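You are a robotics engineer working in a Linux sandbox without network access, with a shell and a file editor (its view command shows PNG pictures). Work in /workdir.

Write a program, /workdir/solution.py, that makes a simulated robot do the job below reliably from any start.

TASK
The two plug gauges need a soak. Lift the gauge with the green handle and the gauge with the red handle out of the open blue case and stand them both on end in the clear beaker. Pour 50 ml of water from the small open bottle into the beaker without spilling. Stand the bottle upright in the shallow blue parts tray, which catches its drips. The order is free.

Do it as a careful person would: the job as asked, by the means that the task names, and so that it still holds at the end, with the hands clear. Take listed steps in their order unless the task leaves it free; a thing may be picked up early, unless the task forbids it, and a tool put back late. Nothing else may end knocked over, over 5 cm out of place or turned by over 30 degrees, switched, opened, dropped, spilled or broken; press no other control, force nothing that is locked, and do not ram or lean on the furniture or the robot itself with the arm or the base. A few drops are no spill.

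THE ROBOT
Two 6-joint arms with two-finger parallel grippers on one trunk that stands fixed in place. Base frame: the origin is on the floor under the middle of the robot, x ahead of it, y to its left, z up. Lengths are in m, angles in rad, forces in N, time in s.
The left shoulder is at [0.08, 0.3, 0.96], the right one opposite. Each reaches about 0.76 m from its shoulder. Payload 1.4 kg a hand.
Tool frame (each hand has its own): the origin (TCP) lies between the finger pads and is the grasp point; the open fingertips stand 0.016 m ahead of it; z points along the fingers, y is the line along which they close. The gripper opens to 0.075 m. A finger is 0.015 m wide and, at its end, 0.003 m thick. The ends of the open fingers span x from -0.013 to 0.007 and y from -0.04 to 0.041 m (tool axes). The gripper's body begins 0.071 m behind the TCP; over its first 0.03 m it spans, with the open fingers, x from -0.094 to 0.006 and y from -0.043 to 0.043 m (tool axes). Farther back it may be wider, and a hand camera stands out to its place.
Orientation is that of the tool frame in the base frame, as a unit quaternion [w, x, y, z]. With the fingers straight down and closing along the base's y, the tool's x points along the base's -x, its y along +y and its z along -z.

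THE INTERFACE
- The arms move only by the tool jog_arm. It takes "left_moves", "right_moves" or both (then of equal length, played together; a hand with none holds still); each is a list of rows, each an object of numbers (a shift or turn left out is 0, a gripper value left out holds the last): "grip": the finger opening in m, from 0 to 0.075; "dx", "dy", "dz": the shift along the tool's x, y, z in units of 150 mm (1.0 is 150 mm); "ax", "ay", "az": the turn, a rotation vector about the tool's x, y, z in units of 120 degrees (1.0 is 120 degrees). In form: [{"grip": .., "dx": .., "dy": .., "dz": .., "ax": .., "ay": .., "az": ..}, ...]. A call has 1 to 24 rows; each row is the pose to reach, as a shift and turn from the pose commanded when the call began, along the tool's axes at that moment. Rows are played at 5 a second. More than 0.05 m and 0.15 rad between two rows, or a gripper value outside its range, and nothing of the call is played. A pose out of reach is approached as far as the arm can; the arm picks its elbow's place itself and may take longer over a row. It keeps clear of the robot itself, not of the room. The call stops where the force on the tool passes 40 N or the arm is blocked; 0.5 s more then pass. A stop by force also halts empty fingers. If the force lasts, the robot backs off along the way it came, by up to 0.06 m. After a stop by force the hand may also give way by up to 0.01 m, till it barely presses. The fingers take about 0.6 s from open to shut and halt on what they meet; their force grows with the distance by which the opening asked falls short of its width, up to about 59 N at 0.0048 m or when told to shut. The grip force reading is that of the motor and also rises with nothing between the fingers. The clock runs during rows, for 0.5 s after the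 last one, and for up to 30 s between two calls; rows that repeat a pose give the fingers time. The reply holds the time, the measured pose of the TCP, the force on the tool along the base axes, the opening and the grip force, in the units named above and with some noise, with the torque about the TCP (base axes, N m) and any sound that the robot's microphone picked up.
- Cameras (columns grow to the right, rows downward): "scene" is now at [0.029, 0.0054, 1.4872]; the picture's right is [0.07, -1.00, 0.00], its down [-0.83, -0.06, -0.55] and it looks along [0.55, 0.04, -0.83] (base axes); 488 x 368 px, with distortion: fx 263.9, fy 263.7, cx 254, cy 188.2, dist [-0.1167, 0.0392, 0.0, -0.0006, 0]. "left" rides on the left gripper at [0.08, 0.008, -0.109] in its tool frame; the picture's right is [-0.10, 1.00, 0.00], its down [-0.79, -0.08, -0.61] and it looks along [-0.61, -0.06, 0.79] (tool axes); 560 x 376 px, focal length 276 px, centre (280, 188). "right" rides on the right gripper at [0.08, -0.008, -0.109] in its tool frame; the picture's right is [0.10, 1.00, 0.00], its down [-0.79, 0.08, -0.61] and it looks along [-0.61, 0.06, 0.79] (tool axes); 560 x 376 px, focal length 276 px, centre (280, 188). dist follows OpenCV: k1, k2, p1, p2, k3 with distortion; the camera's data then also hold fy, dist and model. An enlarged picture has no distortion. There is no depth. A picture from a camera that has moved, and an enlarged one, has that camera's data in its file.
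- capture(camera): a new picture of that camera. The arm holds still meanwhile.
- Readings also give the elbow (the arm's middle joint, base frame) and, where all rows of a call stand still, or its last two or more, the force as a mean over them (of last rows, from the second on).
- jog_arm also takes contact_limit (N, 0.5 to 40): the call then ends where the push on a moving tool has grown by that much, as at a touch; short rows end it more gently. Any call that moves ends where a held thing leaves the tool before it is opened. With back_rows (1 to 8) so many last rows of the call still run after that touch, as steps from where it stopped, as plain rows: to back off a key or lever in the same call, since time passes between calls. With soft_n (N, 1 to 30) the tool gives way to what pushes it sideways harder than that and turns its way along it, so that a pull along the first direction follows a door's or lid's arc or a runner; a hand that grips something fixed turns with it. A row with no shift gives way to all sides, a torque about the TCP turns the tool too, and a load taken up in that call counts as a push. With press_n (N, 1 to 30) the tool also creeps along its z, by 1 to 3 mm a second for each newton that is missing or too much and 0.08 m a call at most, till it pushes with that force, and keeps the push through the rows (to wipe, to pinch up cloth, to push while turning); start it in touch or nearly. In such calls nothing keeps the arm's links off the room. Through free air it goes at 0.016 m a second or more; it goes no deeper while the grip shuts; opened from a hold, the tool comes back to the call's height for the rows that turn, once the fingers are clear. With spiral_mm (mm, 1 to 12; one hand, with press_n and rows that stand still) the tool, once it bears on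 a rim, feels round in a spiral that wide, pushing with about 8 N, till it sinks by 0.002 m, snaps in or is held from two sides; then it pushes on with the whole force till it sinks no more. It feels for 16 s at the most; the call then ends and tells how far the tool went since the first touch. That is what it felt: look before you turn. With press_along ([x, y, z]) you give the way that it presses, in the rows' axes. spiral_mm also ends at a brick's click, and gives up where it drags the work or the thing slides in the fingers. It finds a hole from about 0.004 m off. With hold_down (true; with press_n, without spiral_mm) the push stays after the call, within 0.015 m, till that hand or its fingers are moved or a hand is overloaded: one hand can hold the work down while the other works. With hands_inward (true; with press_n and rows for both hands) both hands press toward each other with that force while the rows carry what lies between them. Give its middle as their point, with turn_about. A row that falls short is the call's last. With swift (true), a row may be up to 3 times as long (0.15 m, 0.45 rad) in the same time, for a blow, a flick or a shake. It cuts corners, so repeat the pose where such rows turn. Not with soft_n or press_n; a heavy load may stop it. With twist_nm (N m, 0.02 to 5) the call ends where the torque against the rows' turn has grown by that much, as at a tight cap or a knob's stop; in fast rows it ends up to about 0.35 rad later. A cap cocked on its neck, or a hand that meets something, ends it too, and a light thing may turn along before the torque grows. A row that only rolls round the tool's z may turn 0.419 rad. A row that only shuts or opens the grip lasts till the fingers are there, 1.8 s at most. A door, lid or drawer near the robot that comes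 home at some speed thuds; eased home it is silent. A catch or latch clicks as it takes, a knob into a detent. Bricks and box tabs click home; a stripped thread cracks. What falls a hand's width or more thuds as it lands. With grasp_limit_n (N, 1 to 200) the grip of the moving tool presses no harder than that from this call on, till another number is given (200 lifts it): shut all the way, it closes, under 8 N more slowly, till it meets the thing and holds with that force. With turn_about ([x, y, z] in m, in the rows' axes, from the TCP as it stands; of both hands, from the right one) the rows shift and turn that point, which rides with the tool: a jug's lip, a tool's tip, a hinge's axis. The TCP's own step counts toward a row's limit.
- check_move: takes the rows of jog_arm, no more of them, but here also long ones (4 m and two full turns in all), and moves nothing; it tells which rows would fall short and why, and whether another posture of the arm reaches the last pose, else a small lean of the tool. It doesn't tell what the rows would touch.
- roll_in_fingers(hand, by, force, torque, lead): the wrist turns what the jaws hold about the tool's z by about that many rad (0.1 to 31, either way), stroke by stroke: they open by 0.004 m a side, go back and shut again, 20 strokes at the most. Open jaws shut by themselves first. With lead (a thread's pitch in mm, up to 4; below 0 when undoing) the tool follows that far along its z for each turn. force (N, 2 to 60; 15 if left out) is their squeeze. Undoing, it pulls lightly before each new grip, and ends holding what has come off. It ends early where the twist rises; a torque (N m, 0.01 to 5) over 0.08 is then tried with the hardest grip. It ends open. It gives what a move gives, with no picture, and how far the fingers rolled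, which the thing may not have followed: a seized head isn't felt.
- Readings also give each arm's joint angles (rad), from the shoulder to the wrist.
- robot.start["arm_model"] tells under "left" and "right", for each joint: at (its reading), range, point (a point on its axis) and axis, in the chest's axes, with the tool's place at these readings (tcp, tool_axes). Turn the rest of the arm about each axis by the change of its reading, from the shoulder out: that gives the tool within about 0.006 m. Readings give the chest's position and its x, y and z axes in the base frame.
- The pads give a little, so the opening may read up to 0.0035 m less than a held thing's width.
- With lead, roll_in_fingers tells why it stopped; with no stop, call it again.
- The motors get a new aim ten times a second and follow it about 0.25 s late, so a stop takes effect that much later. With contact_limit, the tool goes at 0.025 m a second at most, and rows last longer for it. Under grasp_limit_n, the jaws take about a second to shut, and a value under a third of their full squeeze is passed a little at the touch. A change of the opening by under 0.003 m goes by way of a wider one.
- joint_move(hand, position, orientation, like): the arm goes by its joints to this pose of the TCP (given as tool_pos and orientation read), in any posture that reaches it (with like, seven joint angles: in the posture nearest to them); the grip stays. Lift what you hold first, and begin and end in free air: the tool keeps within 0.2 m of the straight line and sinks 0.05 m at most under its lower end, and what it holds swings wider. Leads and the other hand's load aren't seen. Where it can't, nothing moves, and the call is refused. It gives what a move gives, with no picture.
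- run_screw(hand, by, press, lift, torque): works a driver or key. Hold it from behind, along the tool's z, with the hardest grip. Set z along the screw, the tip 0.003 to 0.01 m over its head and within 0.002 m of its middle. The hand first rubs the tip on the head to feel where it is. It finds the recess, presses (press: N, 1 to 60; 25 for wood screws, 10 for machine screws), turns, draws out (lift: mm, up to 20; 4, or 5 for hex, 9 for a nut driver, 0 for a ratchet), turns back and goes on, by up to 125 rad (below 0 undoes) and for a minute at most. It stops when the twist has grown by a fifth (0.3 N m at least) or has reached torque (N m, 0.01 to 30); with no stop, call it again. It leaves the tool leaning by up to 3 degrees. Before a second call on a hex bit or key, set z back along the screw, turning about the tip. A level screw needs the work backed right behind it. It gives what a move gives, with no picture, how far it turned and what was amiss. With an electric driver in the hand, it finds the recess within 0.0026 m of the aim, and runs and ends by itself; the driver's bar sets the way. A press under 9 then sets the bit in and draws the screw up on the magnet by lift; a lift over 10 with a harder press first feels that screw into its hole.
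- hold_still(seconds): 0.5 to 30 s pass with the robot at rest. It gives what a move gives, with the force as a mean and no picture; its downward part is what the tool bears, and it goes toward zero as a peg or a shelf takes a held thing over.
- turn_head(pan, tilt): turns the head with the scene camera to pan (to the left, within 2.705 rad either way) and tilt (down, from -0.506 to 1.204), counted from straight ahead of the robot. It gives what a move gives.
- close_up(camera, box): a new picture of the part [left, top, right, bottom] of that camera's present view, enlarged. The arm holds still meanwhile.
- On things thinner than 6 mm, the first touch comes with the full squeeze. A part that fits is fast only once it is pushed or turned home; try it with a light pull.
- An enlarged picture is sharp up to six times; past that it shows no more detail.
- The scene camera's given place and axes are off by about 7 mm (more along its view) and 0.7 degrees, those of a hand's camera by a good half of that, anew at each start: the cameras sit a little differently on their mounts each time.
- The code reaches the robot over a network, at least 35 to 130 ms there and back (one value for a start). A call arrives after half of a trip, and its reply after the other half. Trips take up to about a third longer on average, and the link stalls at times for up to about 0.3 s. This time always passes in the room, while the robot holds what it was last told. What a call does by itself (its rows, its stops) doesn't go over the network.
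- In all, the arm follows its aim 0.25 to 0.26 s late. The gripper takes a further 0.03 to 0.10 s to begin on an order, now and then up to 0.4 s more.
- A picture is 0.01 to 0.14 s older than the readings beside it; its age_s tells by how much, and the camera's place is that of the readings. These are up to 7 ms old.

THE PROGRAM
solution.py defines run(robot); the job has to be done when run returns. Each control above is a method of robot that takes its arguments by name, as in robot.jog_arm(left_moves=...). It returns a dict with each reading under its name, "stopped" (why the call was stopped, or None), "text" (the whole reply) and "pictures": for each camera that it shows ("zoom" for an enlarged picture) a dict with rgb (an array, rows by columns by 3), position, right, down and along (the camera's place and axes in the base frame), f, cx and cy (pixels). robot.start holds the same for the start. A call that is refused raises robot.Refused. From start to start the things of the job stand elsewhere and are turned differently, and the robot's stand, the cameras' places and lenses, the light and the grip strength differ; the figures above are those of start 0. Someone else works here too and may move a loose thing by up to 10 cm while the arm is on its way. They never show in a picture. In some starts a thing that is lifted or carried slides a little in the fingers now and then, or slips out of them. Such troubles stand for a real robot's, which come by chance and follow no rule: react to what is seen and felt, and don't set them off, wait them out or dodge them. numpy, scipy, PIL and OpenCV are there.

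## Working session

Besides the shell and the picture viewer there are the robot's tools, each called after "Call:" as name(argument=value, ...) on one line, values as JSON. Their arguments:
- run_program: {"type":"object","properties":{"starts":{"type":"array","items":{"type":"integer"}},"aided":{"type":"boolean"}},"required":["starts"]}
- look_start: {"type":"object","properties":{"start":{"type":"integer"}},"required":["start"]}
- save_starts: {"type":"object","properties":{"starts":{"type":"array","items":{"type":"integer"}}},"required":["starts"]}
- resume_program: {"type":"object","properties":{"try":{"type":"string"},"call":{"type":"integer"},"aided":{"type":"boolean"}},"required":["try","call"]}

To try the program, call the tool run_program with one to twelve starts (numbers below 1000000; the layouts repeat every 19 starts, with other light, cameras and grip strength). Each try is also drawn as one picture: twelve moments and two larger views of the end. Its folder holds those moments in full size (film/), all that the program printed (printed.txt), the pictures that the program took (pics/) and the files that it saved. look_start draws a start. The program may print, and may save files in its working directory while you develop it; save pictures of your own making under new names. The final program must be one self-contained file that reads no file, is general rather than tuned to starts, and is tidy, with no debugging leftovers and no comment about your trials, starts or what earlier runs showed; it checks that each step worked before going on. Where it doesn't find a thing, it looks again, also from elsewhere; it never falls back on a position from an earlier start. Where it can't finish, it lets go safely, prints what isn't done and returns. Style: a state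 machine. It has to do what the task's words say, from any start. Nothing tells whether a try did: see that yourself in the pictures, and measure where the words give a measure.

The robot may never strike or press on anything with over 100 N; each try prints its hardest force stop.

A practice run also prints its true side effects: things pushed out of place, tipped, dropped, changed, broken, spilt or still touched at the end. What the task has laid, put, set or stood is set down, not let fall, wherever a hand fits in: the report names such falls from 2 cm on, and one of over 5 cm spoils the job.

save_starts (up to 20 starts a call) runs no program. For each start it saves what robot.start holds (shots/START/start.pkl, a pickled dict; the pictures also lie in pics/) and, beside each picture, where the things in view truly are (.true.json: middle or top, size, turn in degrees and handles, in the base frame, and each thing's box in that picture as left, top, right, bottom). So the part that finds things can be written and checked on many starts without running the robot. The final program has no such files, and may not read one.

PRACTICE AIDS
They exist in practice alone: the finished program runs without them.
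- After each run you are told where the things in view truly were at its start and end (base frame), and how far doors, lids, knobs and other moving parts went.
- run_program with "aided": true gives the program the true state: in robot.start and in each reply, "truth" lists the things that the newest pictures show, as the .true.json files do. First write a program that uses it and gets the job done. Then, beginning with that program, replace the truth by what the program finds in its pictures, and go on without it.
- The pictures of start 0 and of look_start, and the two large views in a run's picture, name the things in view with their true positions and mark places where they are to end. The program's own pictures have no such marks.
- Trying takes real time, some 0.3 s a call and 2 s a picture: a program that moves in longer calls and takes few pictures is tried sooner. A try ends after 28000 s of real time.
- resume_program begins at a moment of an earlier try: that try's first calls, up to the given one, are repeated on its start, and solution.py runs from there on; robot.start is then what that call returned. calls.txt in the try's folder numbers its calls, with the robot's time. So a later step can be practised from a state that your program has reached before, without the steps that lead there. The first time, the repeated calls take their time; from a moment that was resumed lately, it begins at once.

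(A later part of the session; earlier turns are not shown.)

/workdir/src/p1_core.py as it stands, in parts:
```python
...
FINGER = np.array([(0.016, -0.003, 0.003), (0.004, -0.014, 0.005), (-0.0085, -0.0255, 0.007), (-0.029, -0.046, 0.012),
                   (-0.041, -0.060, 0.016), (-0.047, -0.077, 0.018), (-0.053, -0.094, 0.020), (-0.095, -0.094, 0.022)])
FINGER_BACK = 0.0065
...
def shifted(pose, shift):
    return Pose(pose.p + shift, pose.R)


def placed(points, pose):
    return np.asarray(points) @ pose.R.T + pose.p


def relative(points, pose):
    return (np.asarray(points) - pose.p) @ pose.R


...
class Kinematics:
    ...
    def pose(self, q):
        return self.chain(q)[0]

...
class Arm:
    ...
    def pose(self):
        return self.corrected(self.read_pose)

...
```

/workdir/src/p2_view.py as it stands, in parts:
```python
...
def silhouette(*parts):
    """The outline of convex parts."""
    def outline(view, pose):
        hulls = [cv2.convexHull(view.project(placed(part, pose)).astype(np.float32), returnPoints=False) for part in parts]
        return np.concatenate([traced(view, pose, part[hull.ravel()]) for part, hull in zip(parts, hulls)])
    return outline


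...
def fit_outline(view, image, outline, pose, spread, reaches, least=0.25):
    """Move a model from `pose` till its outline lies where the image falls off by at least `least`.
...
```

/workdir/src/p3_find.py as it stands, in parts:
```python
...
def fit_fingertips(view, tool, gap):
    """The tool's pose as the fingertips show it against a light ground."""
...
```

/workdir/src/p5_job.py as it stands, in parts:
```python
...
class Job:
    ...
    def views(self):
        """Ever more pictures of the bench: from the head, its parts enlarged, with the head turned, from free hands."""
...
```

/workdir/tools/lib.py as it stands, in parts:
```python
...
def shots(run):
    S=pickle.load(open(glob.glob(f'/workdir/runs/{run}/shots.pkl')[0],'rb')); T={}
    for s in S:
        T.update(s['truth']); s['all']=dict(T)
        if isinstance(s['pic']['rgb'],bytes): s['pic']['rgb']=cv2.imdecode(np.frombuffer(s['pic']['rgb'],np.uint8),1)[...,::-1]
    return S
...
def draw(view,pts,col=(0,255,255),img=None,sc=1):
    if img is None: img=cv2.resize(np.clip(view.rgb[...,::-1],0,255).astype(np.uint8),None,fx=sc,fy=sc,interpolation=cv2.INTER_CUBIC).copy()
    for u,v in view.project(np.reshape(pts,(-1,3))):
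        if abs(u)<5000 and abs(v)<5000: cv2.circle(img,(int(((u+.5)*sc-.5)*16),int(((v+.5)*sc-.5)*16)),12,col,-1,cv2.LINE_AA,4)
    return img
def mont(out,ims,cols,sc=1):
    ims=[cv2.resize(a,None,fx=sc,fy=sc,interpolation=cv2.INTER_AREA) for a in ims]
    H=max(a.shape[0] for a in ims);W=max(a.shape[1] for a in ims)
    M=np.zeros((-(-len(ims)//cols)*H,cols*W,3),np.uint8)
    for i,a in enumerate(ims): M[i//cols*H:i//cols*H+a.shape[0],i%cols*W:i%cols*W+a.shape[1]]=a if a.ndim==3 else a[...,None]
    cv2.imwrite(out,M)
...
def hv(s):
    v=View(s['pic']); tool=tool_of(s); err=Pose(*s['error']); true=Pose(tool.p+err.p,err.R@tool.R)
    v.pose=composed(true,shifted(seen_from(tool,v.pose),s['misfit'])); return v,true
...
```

Call:
run_program(starts=[5,6,7,8,9,10,11,12,13,14,15,16], aided=true)

```text
start 5: the program ran to its end; ended at 17 s after 17 calls; force stops 0; side effects: none; picture: runs/013_start5/film.png
truly, at the start (base frame, m): green plug gauge middle [0.541, -0.1, 0.89], turned 180.0 degrees; sample beaker middle [0.44, 0.096, 0.927], turned 95.0 degrees; red plug gauge middle [0.491, -0.1, 0.89], turned 180.0 degrees; small water bottle middle [0.547, 0.407, 0.95], turned 143.0 degrees; parts tray top [0.42, 0.238, 0.884], turned 0.0 degrees; blue parts tray middle [0.42, 0.238, 0.889], turned 0.0 degrees; water bottle cap middle [0.45, 0.5, 0.887], turned -180.0 degrees; gauge case catch middle [0.449, -0.078, 0.905], slid to 0.022 (shut 0.0, open 0.022); blue gauge case middle [0.519, -0.1, 0.894], turned -180.0 degrees; gauge case lid middle [0.606, -0.101, 0.971], turned to 105.0 degrees (shut 0.0, open 105.0); belt emergency stop middle [0.455, 0.64, 0.961], slid to 0.0 (shut 0.0, open 0.008); belt speed dial middle [0.545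, 0.64, 0.946], turned to 0.0 degrees (shut -90.0, open 90.0)
truly, at the end (base frame, m): green plug gauge middle [0.541, -0.1, 0.89], turned 180.0 degrees; sample beaker middle [0.44, 0.096, 0.927], turned 95.0 degrees; red plug gauge middle [0.491, -0.1, 0.89], turned 180.0 degrees; small water bottle middle [0.547, 0.407, 0.95], turned 143.0 degrees; parts tray top [0.42, 0.238, 0.884], turned 0.0 degrees; water bottle cap middle [0.45, 0.5, 0.887], turned -180.0 degrees; belt emergency stop middle [0.455, 0.64, 0.961], slid to 0.0 (shut 0.0, open 0.008); blue parts tray middle [0.42, 0.238, 0.889], turned 0.0 degrees; belt speed dial middle [0.545, 0.64, 0.946], turned to 0.0 degrees (shut -90.0, open 90.0); right lane switch middle [0.545, 0.735, 0.943], turned to 0.0 degrees (shut -45.0, open 45.0)
truly, parts that move: gauge case catch slides from 0 (shut) to 22 (open) mm: 22 at the start, 22 to 22 on the way, 22 at the end; gauge case lid turns from 0 (shut) to 105 (open) degrees: 105 at the start, 105 to 105 on the way, 105 at the end; belt emergency stop slides from 0 (shut) to 8 (open) mm: 0 at the start, 0 to 0 on the way, 0 at the end; belt speed dial turns from -90 (shut) to 90 (open) degrees: 0 at the start, 0 to 0 on the way, 0 at the end; right lane switch turns from -45 (shut) to 45 (open) degrees: 0 at the start, 0 to 0 on the way, 0 at the end

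start 6: the program ran to its end; ended at 18 s after 17 calls; force stops 0; side effects: none; picture: runs/013_start6/film.png
truly, at the start (base frame, m): green plug gauge middle [0.541, -0.15, 0.89], turned 180.0 degrees; sample beaker middle [0.464, -0.003, 0.927], turned 51.0 degrees; red plug gauge middle [0.491, -0.15, 0.89], turned 180.0 degrees; small water bottle middle [0.566, 0.224, 0.95], turned -175.0 degrees; parts tray top [0.423, 0.177, 0.884], turned 171.0 degrees; blue parts tray middle [0.423, 0.177, 0.889], turned 171.0 degrees; gauge case catch middle [0.449, -0.128, 0.905], slid to 0.022 (shut 0.0, open 0.022); blue gauge case middle [0.519, -0.15, 0.894], turned -180.0 degrees; belt emergency stop middle [0.455, 0.59, 0.961], slid to 0.0 (shut 0.0, open 0.008); gauge case lid middle [0.606, -0.151, 0.971], turned to 105.0 degrees (shut 0.0, open 105.0); belt speed dial middle [0.545, 0.59, 0.946], turned to 0.0 degrees (shut -90.0, open 90.0)
truly, at the end (base frame, m): green plug gauge middle [0.541, -0.15, 0.89], turned 180.0 degrees; sample beaker middle [0.464, -0.003, 0.927], turned 51.0 degrees; red plug gauge middle [0.491, -0.15, 0.89], turned 180.0 degrees; small water bottle middle [0.566, 0.224, 0.95], turned -175.0 degrees; parts tray top [0.423, 0.177, 0.884], turned 171.0 degrees; belt emergency stop middle [0.455, 0.59, 0.961], slid to 0.0 (shut 0.0, open 0.008); water bottle cap middle [0.45, 0.45, 0.887], turned -180.0 degrees; belt speed dial middle [0.545, 0.59, 0.946], turned to 0.0 degrees (shut -90.0, open 90.0); blue parts tray middle [0.423, 0.177, 0.889], turned 171.0 degrees; right lane switch middle [0.545, 0.685, 0.943], turned to 0.0 degrees (shut -45.0, open 45.0)
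truly, parts that move: gauge case catch slides from 0 (shut) to 22 (open) mm: 22 at the start, 22 to 22 on the way, 22 at the end; belt emergency stop slides from 0 (shut) to 8 (open) mm: 0 at the start, 0 to 0 on the way, 0 at the end; gauge case lid turns from 0 (shut) to 105 (open) degrees: 105 at the start, 105 to 105 on the way, 105 at the end; belt speed dial turns from -90 (shut) to 90 (open) degrees: 0 at the start, 0 to 0 on the way, 0 at the end; right lane switch turns from -45 (shut) to 45 (open) degrees: 0 at the start, 0 to 0 on the way, 0 at the end

start 7: the program ran to its end; ended at 18 s after 18 calls; force stops 0; side effects: none; picture: runs/013_start7/film.png
truly, at the start (base frame, m): green plug gauge middle [0.541, -0.15, 0.89], turned 180.0 degrees; sample beaker middle [0.514, 0.028, 0.927], turned -173.0 degrees; red plug gauge middle [0.491, -0.15, 0.89], turned 180.0 degrees; small water bottle middle [0.608, 0.267, 0.95], turned -166.0 degrees; parts tray top [0.435, 0.218, 0.884], turned 84.0 degrees; blue parts tray middle [0.435, 0.218, 0.889], turned 84.0 degrees; water bottle cap middle [0.45, 0.45, 0.887], turned -180.0 degrees; gauge case catch middle [0.449, -0.128, 0.905], slid to 0.022 (shut 0.0, open 0.022); blue gauge case middle [0.519, -0.15, 0.894], turned -180.0 degrees; gauge case lid middle [0.606, -0.151, 0.971], turned to 105.0 degrees (shut 0.0, open 105.0); belt speed dial middle [0.545, 0.59, 0.946], turned to 0.0 degrees (shut -90.0, open 90.0)
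truly, at the end (base frame, m): green plug gauge middle [0.541, -0.15, 0.89], turned 180.0 degrees; sample beaker middle [0.514, 0.028, 0.927], turned -173.0 degrees; red plug gauge middle [0.491, -0.15, 0.89], turned 180.0 degrees; small water bottle middle [0.608, 0.267, 0.95], turned -166.0 degrees; parts tray top [0.435, 0.218, 0.884], turned 84.0 degrees; belt emergency stop middle [0.455, 0.59, 0.961], slid to 0.0 (shut 0.0, open 0.008); water bottle cap middle [0.45, 0.45, 0.887], turned -180.0 degrees; belt speed dial middle [0.545, 0.59, 0.946], turned to 0.0 degrees (shut -90.0, open 90.0); blue parts tray middle [0.435, 0.218, 0.889], turned 84.0 degrees; right lane switch middle [0.545, 0.685, 0.943], turned to 0.0 degrees (shut -45.0, open 45.0); gauge case catch middle [0.449, -0.128, 0.905], slid to 0.022 (shut 0.0, open 0.022)
truly, parts that move: gauge case catch slides from 0 (shut) to 22 (open) mm: 22 at the start, 22 to 22 on the way, 22 at the end; gauge case lid turns from 0 (shut) to 105 (open) degrees: 105 at the start, 105 to 105 on the way, 105 at the end; belt speed dial turns from -90 (shut) to 90 (open) degrees: 0 at the start, 0 to 0 on the way, 0 at the end; right lane switch turns from -45 (shut) to 45 (open) degrees: 0 at the start, 0 to 0 on the way, 0 at the end; belt emergency stop slides from 0 (shut) to 8 (open) mm: 0 at the start, 0 to 0 on the way, 0 at the end

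start 8: the program ran to its end; ended at 18 s after 17 calls; force stops 0; side effects: none; picture: runs/013_start8/film.png
truly, at the start (base frame, m): green plug gauge middle [0.541, -0.1, 0.89], turned 180.0 degrees; sample beaker middle [0.43, 0.063, 0.927], turned 146.0 degrees; red plug gauge middle [0.491, -0.1, 0.89], turned 180.0 degrees; small water bottle middle [0.537, 0.193, 0.95], turned 160.0 degrees; parts tray top [0.43, 0.24, 0.884], turned -90.0 degrees; blue parts tray middle [0.43, 0.24, 0.889], turned -90.0 degrees; water bottle cap middle [0.45, 0.5, 0.887], turned -180.0 degrees; gauge case catch middle [0.449, -0.078, 0.905], slid to 0.022 (shut 0.0, open 0.022); blue gauge case middle [0.519, -0.1, 0.894], turned -180.0 degrees; gauge case lid middle [0.606, -0.101, 0.971], turned to 105.0 degrees (shut 0.0, open 105.0); belt speed dial middle [0.545, 0.64, 0.946], turned to 0.0 degrees (shut -90.0, open 90.0)
truly, at the end (base frame, m): green plug gauge middle [0.541, -0.1, 0.89], turned 180.0 degrees; sample beaker middle [0.43, 0.063, 0.927], turned 146.0 degrees; red plug gauge middle [0.491, -0.1, 0.89], turned 180.0 degrees; small water bottle middle [0.537, 0.193, 0.95], turned 160.0 degrees; parts tray top [0.43, 0.24, 0.884], turned -90.0 degrees; water bottle cap middle [0.45, 0.5, 0.887], turned -180.0 degrees; belt emergency stop middle [0.455, 0.64, 0.961], slid to 0.0 (shut 0.0, open 0.008); blue parts tray middle [0.43, 0.24, 0.889], turned -90.0 degrees; belt speed dial middle [0.545, 0.64, 0.946], turned to 0.0 degrees (shut -90.0, open 90.0); right lane switch middle [0.545, 0.735, 0.943], turned to 0.0 degrees (shut -45.0, open 45.0)
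truly, parts that move: gauge case catch slides from 0 (shut) to 22 (open) mm: 22 at the start, 22 to 22 on the way, 22 at the end; gauge case lid turns from 0 (shut) to 105 (open) degrees: 105 at the start, 105 to 105 on the way, 105 at the end; belt speed dial turns from -90 (shut) to 90 (open) degrees: 0 at the start, 0 to 0 on the way, 0 at the end; right lane switch turns from -45 (shut) to 45 (open) degrees: 0 at the start, 0 to 0 on the way, 0 at the end; belt emergency stop slides from 0 (shut) to 8 (open) mm: 0 at the start, 0 to 0 on the way, 0 at the end

start 9: the program ran to its end; ended at 17 s after 17 calls; force stops 0; side effects: none; picture: runs/013_start9/film.png
truly, at the start (base frame, m): green plug gauge middle [0.491, -0.1, 0.89], turned 180.0 degrees; sample beaker middle [0.414, 0.074, 0.927], turned 8.0 degrees; red plug gauge middle [0.441, -0.1, 0.89], turned 180.0 degrees; small water bottle middle [0.438, 0.376, 0.95], turned 61.0 degrees; parts tray top [0.393, 0.206, 0.884], turned -180.0 degrees; blue parts tray middle [0.393, 0.206, 0.889], turned -180.0 degrees; water bottle cap middle [0.4, 0.5, 0.887], turned -180.0 degrees; gauge case catch middle [0.399, -0.078, 0.905], slid to 0.022 (shut 0.0, open 0.022)
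truly, at the end (base frame, m): green plug gauge middle [0.491, -0.1, 0.89], turned 180.0 degrees; sample beaker middle [0.414, 0.074, 0.927], turned 8.0 degrees; red plug gauge middle [0.441, -0.1, 0.89], turned 180.0 degrees; small water bottle middle [0.438, 0.376, 0.95], turned 61.0 degrees; parts tray top [0.393, 0.206, 0.884], turned -180.0 degrees; water bottle cap middle [0.4, 0.5, 0.887], turned -180.0 degrees; belt emergency stop middle [0.405, 0.64, 0.961], slid to 0.0 (shut 0.0, open 0.008); belt speed dial middle [0.495, 0.64, 0.946], turned to 0.0 degrees (shut -90.0, open 90.0); blue parts tray middle [0.393, 0.206, 0.889], turned -180.0 degrees; right lane switch middle [0.495, 0.735, 0.943], turned to 0.0 degrees (shut -45.0, open 45.0)
truly, parts that move: gauge case catch slides from 0 (shut) to 22 (open) mm: 22 at the start, 22 to 22 on the way, 22 at the end; belt speed dial turns from -90 (shut) to 90 (open) degrees: 0 at the start, 0 to 0 on the way, 0 at the end; gauge case lid turns from 0 (shut) to 105 (open) degrees: 105 at the start, 105 to 105 on the way, 105 at the end; belt emergency stop slides from 0 (shut) to 8 (open) mm: 0 at the start, 0 to 0 on the way, 0 at the end; right lane switch turns from -45 (shut) to 45 (open) degrees: 0 at the start, 0 to 0 on the way, 0 at the end

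start 10: the program ran to its end; ended at 17 s after 17 calls; force stops 0; side effects: none; picture: runs/013_start10/film.png
truly, at the start (base frame, m): green plug gauge middle [0.591, -0.1, 0.89], turned 180.0 degrees; sample beaker middle [0.574, 0.095, 0.927], turned -62.0 degrees; red plug gauge middle [0.541, -0.1, 0.89], turned 180.0 degrees; small water bottle middle [0.575, 0.377, 0.95], turned 160.0 degrees; parts tray top [0.465, 0.241, 0.884], turned 176.0 degrees; blue parts tray middle [0.465, 0.241, 0.889], turned 176.0 degrees; water bottle cap middle [0.5, 0.5, 0.887], turned -180.0 degrees; gauge case catch middle [0.499, -0.078, 0.905], slid to 0.022 (shut 0.0, open 0.022); blue gauge case middle [0.569, -0.1, 0.894], turned -180.0 degrees; belt emergency stop middle [0.505, 0.64, 0.961], slid to 0.0 (shut 0.0, open 0.008); gauge case lid middle [0.656, -0.101, 0.971], turned to 105.0 degrees (shut 0.0, open 105.0); belt speed dial middle [0.595, 0.64, 0.946], turned to 0.0 degrees (shut -90.0, open 90.0)
truly, at the end (base frame, m): green plug gauge middle [0.591, -0.1, 0.89], turned 180.0 degrees; sample beaker middle [0.574, 0.095, 0.927], turned -62.0 degrees; red plug gauge middle [0.541, -0.1, 0.89], turned 180.0 degrees; small water bottle middle [0.575, 0.377, 0.95], turned 160.0 degrees; parts tray top [0.465, 0.241, 0.884], turned 176.0 degrees; water bottle cap middle [0.5, 0.5, 0.887], turned -180.0 degrees; belt emergency stop middle [0.505, 0.64, 0.961], slid to 0.0 (shut 0.0, open 0.008); blue parts tray middle [0.465, 0.241, 0.889], turned 176.0 degrees; belt speed dial middle [0.595, 0.64, 0.946], turned to 0.0 degrees (shut -90.0, open 90.0)
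truly, parts that move: gauge case catch slides from 0 (shut) to 22 (open) mm: 22 at the start, 22 to 22 on the way, 22 at the end; belt emergency stop slides from 0 (shut) to 8 (open) mm: 0 at the start, 0 to 0 on the way, 0 at the end; gauge case lid turns from 0 (shut) to 105 (open) degrees: 105 at the start, 105 to 105 on the way, 105 at the end; belt speed dial turns from -90 (shut) to 90 (open) degrees: 0 at the start, 0 to 0 on the way, 0 at the end

start 11: the program ran to its end; ended at 16 s after 18 calls; force stops 0; side effects: none; picture: runs/013_start11/film.png
truly, at the start (base frame, m): green plug gauge middle [0.541, -0.15, 0.89], turned 180.0 degrees; sample beaker middle [0.531, -0.01, 0.927], turned -76.0 degrees; red plug gauge middle [0.491, -0.15, 0.89], turned 180.0 degrees; small water bottle middle [0.599, 0.299, 0.95], turned -119.0 degrees; parts tray top [0.428, 0.204, 0.884], turned -114.0 degrees; blue parts tray middle [0.428, 0.204, 0.889], turned -114.0 degrees; water bottle cap middle [0.45, 0.45, 0.887], turned -180.0 degrees; gauge case catch middle [0.449, -0.128, 0.905], slid to 0.022 (shut 0.0, open 0.022); blue gauge case middle [0.519, -0.15, 0.894], turned -180.0 degrees; belt emergency stop middle [0.455, 0.59, 0.961], slid to 0.0 (shut 0.0, open 0.008); gauge case lid middle [0.606, -0.151, 0.971], turned to 105.0 degrees (shut 0.0, open 105.0); belt speed dial middle [0.545, 0.59, 0.946], turned to 0.0 degrees (shut -90.0, open 90.0)
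truly, at the end (base frame, m): green plug gauge middle [0.541, -0.15, 0.89], turned 180.0 degrees; sample beaker middle [0.531, -0.01, 0.927], turned -76.0 degrees; red plug gauge middle [0.491, -0.15, 0.89], turned 180.0 degrees; small water bottle middle [0.599, 0.299, 0.95], turned -119.0 degrees; parts tray top [0.428, 0.204, 0.884], turned -114.0 degrees; belt emergency stop middle [0.455, 0.59, 0.961], slid to 0.0 (shut 0.0, open 0.008); water bottle cap middle [0.45, 0.45, 0.887], turned -180.0 degrees; belt speed dial middle [0.545, 0.59, 0.946], turned to 0.0 degrees (shut -90.0, open 90.0); blue parts tray middle [0.428, 0.204, 0.889], turned -114.0 degrees; right lane switch middle [0.545, 0.685, 0.943], turned to 0.0 degrees (shut -45.0, open 45.0); gauge case catch middle [0.449, -0.128, 0.905], slid to 0.022 (shut 0.0, open 0.022)
truly, parts that move: gauge case catch slides from 0 (shut) to 22 (open) mm: 22 at the start, 22 to 22 on the way, 22 at the end; belt emergency stop slides from 0 (shut) to 8 (open) mm: 0 at the start, 0 to 0 on the way, 0 at the end; gauge case lid turns from 0 (shut) to 105 (open) degrees: 105 at the start, 105 to 105 on the way, 105 at the end; belt speed dial turns from -90 (shut) to 90 (open) degrees: 0 at the start, 0 to 0 on the way, 0 at the end; right lane switch turns from -45 (shut) to 45 (open) degrees: 0 at the start, 0 to 0 on the way, 0 at the end

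start 12: the program ran to its end; ended at 18 s after 18 calls; force stops 0; side effects: none; picture: runs/013_start12/film.png
truly, at the start (base frame, m): green plug gauge middle [0.541, -0.15, 0.89], turned 180.0 degrees; sample beaker middle [0.475, 0.012, 0.927], turned 147.0 degrees; red plug gauge middle [0.491, -0.15, 0.89], turned 180.0 degrees; small water bottle middle [0.56, 0.301, 0.95], turned 90.0 degrees; parts tray top [0.439, 0.235, 0.884], turned -78.0 degrees; blue parts tray middle [0.439, 0.235, 0.889], turned -78.0 degrees; water bottle cap middle [0.45, 0.45, 0.887], turned -180.0 degrees; gauge case catch middle [0.449, -0.128, 0.905], slid to 0.022 (shut 0.0, open 0.022); blue gauge case middle [0.519, -0.15, 0.894], turned -180.0 degrees; gauge case lid middle [0.606, -0.151, 0.971], turned to 105.0 degrees (shut 0.0, open 105.0); belt speed dial middle [0.545, 0.59, 0.946], turned to 0.0 degrees (shut -90.0, open 90.0)
truly, at the end (base frame, m): green plug gauge middle [0.541, -0.15, 0.89], turned 180.0 degrees; sample beaker middle [0.475, 0.012, 0.927], turned 147.0 degrees; red plug gauge middle [0.491, -0.15, 0.89], turned 180.0 degrees; small water bottle middle [0.56, 0.301, 0.95], turned 90.0 degrees; parts tray top [0.439, 0.235, 0.884], turned -78.0 degrees; water bottle cap middle [0.45, 0.45, 0.887], turned -180.0 degrees; belt emergency stop middle [0.455, 0.59, 0.961], slid to 0.0 (shut 0.0, open 0.008); blue parts tray middle [0.439, 0.235, 0.889], turned -78.0 degrees; belt speed dial middle [0.545, 0.59, 0.946], turned to 0.0 degrees (shut -90.0, open 90.0); right lane switch middle [0.545, 0.685, 0.943], turned to 0.0 degrees (shut -45.0, open 45.0)
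truly, parts that move: gauge case catch slides from 0 (shut) to 22 (open) mm: 22 at the start, 22 to 22 on the way, 22 at the end; gauge case lid turns from 0 (shut) to 105 (open) degrees: 105 at the start, 105 to 105 on the way, 105 at the end; belt speed dial turns from -90 (shut) to 90 (open) degrees: 0 at the start, 0 to 0 on the way, 0 at the end; right lane switch turns from -45 (shut) to 45 (open) degrees: 0 at the start, 0 to 0 on the way, 0 at the end; belt emergency stop slides from 0 (shut) to 8 (open) mm: 0 at the start, 0 to 0 on the way, 0 at the end

start 13: the program ran to its end; ended at 17 s after 17 calls; force stops 0; side effects: none; picture: runs/013_start13/film.png
truly, at the start (base frame, m): green plug gauge middle [0.541, -0.1, 0.89], turned 180.0 degrees; sample beaker middle [0.601, 0.108, 0.927], turned -99.0 degrees; red plug gauge middle [0.491, -0.1, 0.89], turned 180.0 degrees; small water bottle middle [0.605, 0.271, 0.95], turned -53.0 degrees; parts tray top [0.458, 0.126, 0.884], turned -163.0 degrees; blue parts tray middle [0.458, 0.126, 0.889], turned -163.0 degrees; water bottle cap middle [0.45, 0.5, 0.887], turned -180.0 degrees; gauge case catch middle [0.449, -0.078, 0.905], slid to 0.022 (shut 0.0, open 0.022); blue gauge case middle [0.519, -0.1, 0.894], turned -180.0 degrees; gauge case lid middle [0.606, -0.101, 0.971], turned to 105.0 degrees (shut 0.0, open 105.0); belt emergency stop middle [0.455, 0.64, 0.961], slid to 0.0 (shut 0.0, open 0.008); belt speed dial middle [0.545, 0.64, 0.946], turned to 0.0 degrees (shut -90.0, open 90.0)
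truly, at the end (base frame, m): green plug gauge middle [0.541, -0.1, 0.89], turned 180.0 degrees; sample beaker middle [0.601, 0.108, 0.927], turned -99.0 degrees; red plug gauge middle [0.491, -0.1, 0.89], turned 180.0 degrees; small water bottle middle [0.605, 0.271, 0.95], turned -53.0 degrees; parts tray top [0.458, 0.126, 0.884], turned -163.0 degrees; water bottle cap middle [0.45, 0.5, 0.887], turned -180.0 degrees; belt emergency stop middle [0.455, 0.64, 0.961], slid to 0.0 (shut 0.0, open 0.008); belt speed dial middle [0.545, 0.64, 0.946], turned to 0.0 degrees (shut -90.0, open 90.0); right lane switch middle [0.545, 0.735, 0.943], turned to 0.0 degrees (shut -45.0, open 45.0)
truly, parts that move: gauge case catch slides from 0 (shut) to 22 (open) mm: 22 at the start, 22 to 22 on the way, 22 at the end; gauge case lid turns from 0 (shut) to 105 (open) degrees: 105 at the start, 105 to 105 on the way, 105 at the end; belt emergency stop slides from 0 (shut) to 8 (open) mm: 0 at the start, 0 to 0 on the way, 0 at the end; belt speed dial turns from -90 (shut) to 90 (open) degrees: 0 at the start, 0 to 0 on the way, 0 at the end; right lane switch turns from -45 (shut) to 45 (open) degrees: 0 at the start, 0 to 0 on the way, 0 at the end

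start 14: the program ran to its end; ended at 18 s after 19 calls; force stops 0; side effects: none; picture: runs/013_start14/film.png
truly, at the start (base frame, m): green plug gauge middle [0.491, -0.2, 0.89], turned 180.0 degrees; sample beaker middle [0.515, 0.001, 0.927], turned 42.0 degrees; red plug gauge middle [0.441, -0.2, 0.89], turned 180.0 degrees; small water bottle middle [0.488, 0.279, 0.95], turned -155.0 degrees; parts tray top [0.373, 0.2, 0.884], turned -91.0 degrees; blue parts tray middle [0.373, 0.2, 0.889], turned -91.0 degrees; water bottle cap middle [0.4, 0.4, 0.887], turned -180.0 degrees; belt emergency stop middle [0.405, 0.54, 0.961], slid to 0.0 (shut 0.0, open 0.008); belt speed dial middle [0.495, 0.54, 0.946], turned to 0.0 degrees (shut -90.0, open 90.0); gauge case catch middle [0.399, -0.178, 0.905], slid to 0.022 (shut 0.0, open 0.022); blue gauge case middle [0.469, -0.2, 0.894], turned -180.0 degrees; gauge case lid middle [0.556, -0.201, 0.971], turned to 105.0 degrees (shut 0.0, open 105.0)
truly, at the end (base frame, m): green plug gauge middle [0.491, -0.2, 0.89], turned 180.0 degrees; sample beaker middle [0.515, 0.001, 0.927], turned 42.0 degrees; red plug gauge middle [0.441, -0.2, 0.89], turned 180.0 degrees; small water bottle middle [0.488, 0.279, 0.95], turned -155.0 degrees; parts tray top [0.373, 0.2, 0.884], turned -91.0 degrees; belt emergency stop middle [0.405, 0.54, 0.961], slid to 0.0 (shut 0.0, open 0.008); water bottle cap middle [0.4, 0.4, 0.887], turned -180.0 degrees; belt speed dial middle [0.495, 0.54, 0.946], turned to 0.0 degrees (shut -90.0, open 90.0); right lane switch middle [0.495, 0.635, 0.943], turned to 0.0 degrees (shut -45.0, open 45.0); blue parts tray middle [0.373, 0.2, 0.889], turned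 -91.0 degrees; gauge case catch middle [0.399, -0.178, 0.905], slid to 0.022 (shut 0.0, open 0.022); left lane switch middle [0.495, 0.715, 0.943], turned to 0.0 degrees (shut -45.0, open 45.0); blue gauge case middle [0.469, -0.2, 0.894], turned -180.0 degrees
truly, parts that move: belt emergency stop slides from 0 (shut) to 8 (open) mm: 0 at the start, 0 to 0 on the way, 0 at the end; belt speed dial turns from -90 (shut) to 90 (open) degrees: 0 at the start, 0 to 0 on the way, 0 at the end; gauge case catch slides from 0 (shut) to 22 (open) mm: 22 at the start, 22 to 22 on the way, 22 at the end; gauge case lid turns from 0 (shut) to 105 (open) degrees: 105 at the start, 105 to 105 on the way, 105 at the end; right lane switch turns from -45 (shut) to 45 (open) degrees: 0 at the start, 0 to 0 on the way, 0 at the end; left lane switch turns from -45 (shut) to 45 (open) degrees: 0 at the start, 0 to 0 on the way, 0 at the end

start 15: the program ran to its end; ended at 18 s after 18 calls; force stops 0; side effects: none; picture: runs/013_start15/film.png
truly, at the start (base frame, m): green plug gauge middle [0.491, -0.2, 0.89], turned 180.0 degrees; sample beaker middle [0.531, 0.013, 0.927], turned 104.0 degrees; red plug gauge middle [0.441, -0.2, 0.89], turned 180.0 degrees; small water bottle middle [0.493, 0.139, 0.95], turned 125.0 degrees; parts tray top [0.39, 0.275, 0.884], turned 3.0 degrees; blue parts tray middle [0.39, 0.275, 0.889], turned 3.0 degrees; water bottle cap middle [0.4, 0.4, 0.887], turned -180.0 degrees; belt emergency stop middle [0.405, 0.54, 0.961], slid to 0.0 (shut 0.0, open 0.008); belt speed dial middle [0.495, 0.54, 0.946], turned to 0.0 degrees (shut -90.0, open 90.0); gauge case catch middle [0.399, -0.178, 0.905],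 slid to 0.022 (shut 0.0, open 0.022); blue gauge case middle [0.469, -0.2, 0.894], turned -180.0 degrees; gauge case lid middle [0.556, -0.201, 0.971], turned to 105.0 degrees (shut 0.0, open 105.0)
truly, at the end (base frame, m): green plug gauge middle [0.491, -0.2, 0.89], turned 180.0 degrees; sample beaker middle [0.531, 0.013, 0.927], turned 104.0 degrees; red plug gauge middle [0.441, -0.2, 0.89], turned 180.0 degrees; small water bottle middle [0.493, 0.139, 0.95], turned 125.0 degrees; parts tray top [0.39, 0.275, 0.884], turned 3.0 degrees; belt emergency stop middle [0.405, 0.54, 0.961], slid to 0.0 (shut 0.0, open 0.008); water bottle cap middle [0.4, 0.4, 0.887], turned -180.0 degrees; belt speed dial middle [0.495, 0.54, 0.946], turned to 0.0 degrees (shut -90.0, open 90.0); blue parts tray middle [0.39, 0.275, 0.889], turned 3.0 degrees; right lane switch middle [0.495, 0.635, 0.943], turned to 0.0 degrees (shut -45.0, open 45.0); left lane switch middle [0.495, 0.715, 0.943], turned to 0.0 degrees (shut -45.0, open 45.0); gauge case catch middle [0.399, -0.178, 0.905], slid to 0.022 (shut 0.0, open 0.022); blue gauge case middle [0.469, -0.2, 0.894], turned -180.0 degrees
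truly, parts that move: belt emergency stop slides from 0 (shut) to 8 (open) mm: 0 at the start, 0 to 0 on the way, 0 at the end; belt speed dial turns from -90 (shut) to 90 (open) degrees: 0 at the start, 0 to 0 on the way, 0 at the end; gauge case catch slides from 0 (shut) to 22 (open) mm: 22 at the start, 22 to 22 on the way, 22 at the end; gauge case lid turns from 0 (shut) to 105 (open) degrees: 105 at the start, 105 to 105 on the way, 105 at the end; right lane switch turns from -45 (shut) to 45 (open) degrees: 0 at the start, 0 to 0 on the way, 0 at the end; left lane switch turns from -45 (shut) to 45 (open) degrees: 0 at the start, 0 to 0 on the way, 0 at the end

start 16: the program ran to its end; ended at 17 s after 19 calls; force stops 0; side effects: none; picture: runs/013_start16/film.png
truly, at the start (base frame, m): green plug gauge middle [0.541, -0.2, 0.89], turned 180.0 degrees; sample beaker middle [0.554, -0.009, 0.927], turned -134.0 degrees; red plug gauge middle [0.491, -0.2, 0.89], turned 180.0 degrees; small water bottle middle [0.569, 0.278, 0.95], turned -98.0 degrees; parts tray top [0.529, 0.147, 0.884], turned -11.0 degrees; gauge case catch middle [0.449, -0.178, 0.905], slid to 0.022 (shut 0.0, open 0.022); blue gauge case middle [0.519, -0.2, 0.894], turned -180.0 degrees; blue parts tray middle [0.529, 0.147, 0.889], turned -11.0 degrees; gauge case lid middle [0.606, -0.201, 0.971], turned to 105.0 degrees (shut 0.0, open 105.0); right lane switch middle [0.545, 0.635, 0.943], turned to 0.0 degrees (shut -45.0, open 45.0)
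truly, at the end (base frame, m): green plug gauge middle [0.541, -0.2, 0.89], turned 180.0 degrees; sample beaker middle [0.554, -0.009, 0.927], turned -134.0 degrees; red plug gauge middle [0.491, -0.2, 0.89], turned 180.0 degrees; small water bottle middle [0.569, 0.278, 0.95], turned -98.0 degrees; parts tray top [0.529, 0.147, 0.884], turned -11.0 degrees; belt emergency stop middle [0.455, 0.54, 0.961], slid to 0.0 (shut 0.0, open 0.008); water bottle cap middle [0.45, 0.4, 0.887], turned -180.0 degrees; belt speed dial middle [0.545, 0.54, 0.946], turned to 0.0 degrees (shut -90.0, open 90.0); right lane switch middle [0.545, 0.635, 0.943], turned to 0.0 degrees (shut -45.0, open 45.0); gauge case catch middle [0.449, -0.178, 0.905], slid to 0.022 (shut 0.0, open 0.022); left lane switch middle [0.545, 0.715, 0.943], turned to 0.0 degrees (shut -45.0, open 45.0)
truly, parts that move: gauge case catch slides from 0 (shut) to 22 (open) mm: 22 at the start, 22 to 22 on the way, 22 at the end; gauge case lid turns from 0 (shut) to 105 (open) degrees: 105 at the start, 105 to 105 on the way, 105 at the end; right lane switch turns from -45 (shut) to 45 (open) degrees: 0 at the start, 0 to 0 on the way, 0 at the end; belt emergency stop slides from 0 (shut) to 8 (open) mm: 0 at the start, 0 to 0 on the way, 0 at the end; belt speed dial turns from -90 (shut) to 90 (open) degrees: 0 at the start, 0 to 0 on the way, 0 at the end; left lane switch turns from -45 (shut) to 45 (open) degrees: 0 at the start, 0 to 0 on the way, 0 at the end
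```

```bash
cd /workdir; cat > /tmp/t34.py <<'E'
exec(open('/workdir/tools/lib.py').read())
def fit_tips(views,tool,gaps):
    tips = [np.array([(x, side * (gap / 2 + y), z) for z, edge, thick in FINGER[:4] for x in (edge, FINGER_BACK) for y in (0, thick)])
            for side in (-1, 1) for gap in gaps]
    def outline(view, pose):
        marks = silhouette(*tips)(view, pose)
        return marks[marks[:, 2] > FINGER[2, 0]-0.008]
    change=cv2.GaussianBlur(np.abs(views[0].rgb-views[1].rgb).max(axis=2),(0,0),.5)
    change=change/(cv2.dilate(change,np.ones((9,9)))+30)
    guesses = [shifted(tool, tool.R @ (x, y, 0)) for x in (-0.006, 0, 0.006) for y in (-0.005, 0, 0.005)]
    return max((fit_outline(views[0], change, outline, guess, (0.005, 0.005, 0.005, 0, 0, 0), (10, 6, 3, 2), 0.2) for guess in guesses),
               key=lambda fit: fit.share),change,outline
ims=[];D=[]
for k in range(5,17):
    S=shots(f'013_start{k}')
    for a,b in (S[:2],S[2:4]):
        (v,tool),(w,_)=hv(a),hv(b); gaps=[s['read'][s['cam']+'_finger_gap'] for s in (a,b)]
        fit,ch,ol=fit_tips((v,w),tool,gaps); f1=fit_fingertips(v,tool,gaps[0])
        d=(fit.pose.p-tool.p)@v.pose.R; D.append(np.r_[d,relative(fit.pose.p,tool)])
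        print(k,a['cam'],(d*1000).round(1),round(fit.share,2),'old',((f1.pose.p-tool.p)@v.pose.R*1000).round(1),round(f1.share,2))
        im=cv2.cvtColor(cv2.resize((ch*255).astype(np.uint8),None,fx=3,fy=3,interpolation=cv2.INTER_CUBIC),cv2.COLOR_GRAY2BGR)
        ims.append(draw(v,placed(ol(v,fit.pose)[:,:3],fit.pose),(0,0,255),im,3)[380:760,540:1140])
print(np.mean(D,0)*1000,np.std(D,0)*1000)
mont('view/a.png',ims[:9],3,1)
E
python /tmp/t34.py
```

```text
5 left [1.7 3.6 2.4] 0.62 old [ 0.9  4.3 -1.1] 0.67
5 right [ 1.4 -3.1 -3.5] 0.69 old [ 1.4 -2.9 -4.4] 0.6
6 left [ 4.  -1.5 -9.2] 0.66 old [ 4.1 -1.9 -9. ] 0.6
6 right [ 3.7  1.8 -3.2] 0.67 old [ 3.6  1.7 -3.4] 0.6
7 left [ 2.   2.1 -2.6] 0.66 old [ 1.9  2.  -2.6] 0.59
7 right [-1.6  8.6 -4.9] 0.59 old [-1.4  8.8 -5.3] 0.58
8 left [ 3.4  1.2 -8. ] 0.56 old [ 3.4  0.8 -7.2] 0.6
8 right [ 2.   0.2 -9.1] 0.6 old [ 2.   0.  -9.2] 0.62
9 left [-3.6  3.2  3.1] 0.66 old [-3.6  3.5  2.2] 0.62
9 right [-5.8  4.6 -0.4] 0.64 old [-5.7  4.9 -1.2] 0.61
10 left [ 1.   2.9 -5.9] 0.65 old [ 0.9  3.1 -6.1] 0.62
10 right [-3.9  5.4 -5.8] 0.63 old [-3.9  5.2 -5.3] 0.62
11 left [3.5 2.4 2.7] 0.67 old [3.4 2.5 1.7] 0.63
11 right [-1.9  3.1 -1.7] 0.7 old [-1.9  3.  -2.2] 0.62
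12 left [ 0.9  0.8 -8.7] 0.65 old [ 0.9  1.  -9.3] 0.59
12 right [-4.4  3.3 -5.9] 0.6 old [-4.4  3.4 -6.3] 0.61
13 left [ 0.2  3.3 -0.3] 0.68 old [ 0.1  3.2 -0.8] 0.62
13 right [ 0.3 -1.  -1.2] 0.66 old [ 0.3 -0.8 -2.2] 0.64
14 left [ 0.7  2.8 -3.1] 0.64 old [ 0.7  3.  -3.7] 0.62
14 right [-3.4  4.2 -2. ] 0.61 old [-3.4  4.1 -2.4] 0.62
15 left [-1.8  2.6 -8.1] 0.66 old [-1.4  1.2 -6.4] 0.65
15 right [ 2.1  7.8 -3.8] 0.63 old [ 2.1  8.  -4.7] 0.58
16 left [ 0.6  3.4 -3.8] 0.66 old [ 0.5  3.6 -4.6] 0.59
16 right [-1.1  5.2 -5.2] 0.52 old [-1.1  4.7 -4.1] 0.55
[ 0.006   2.7916 -3.6731 -0.0626  0.0352 -4.6147] [2.7189 2.5932 3.5429 3.2654 2.7064 2.9438]
```

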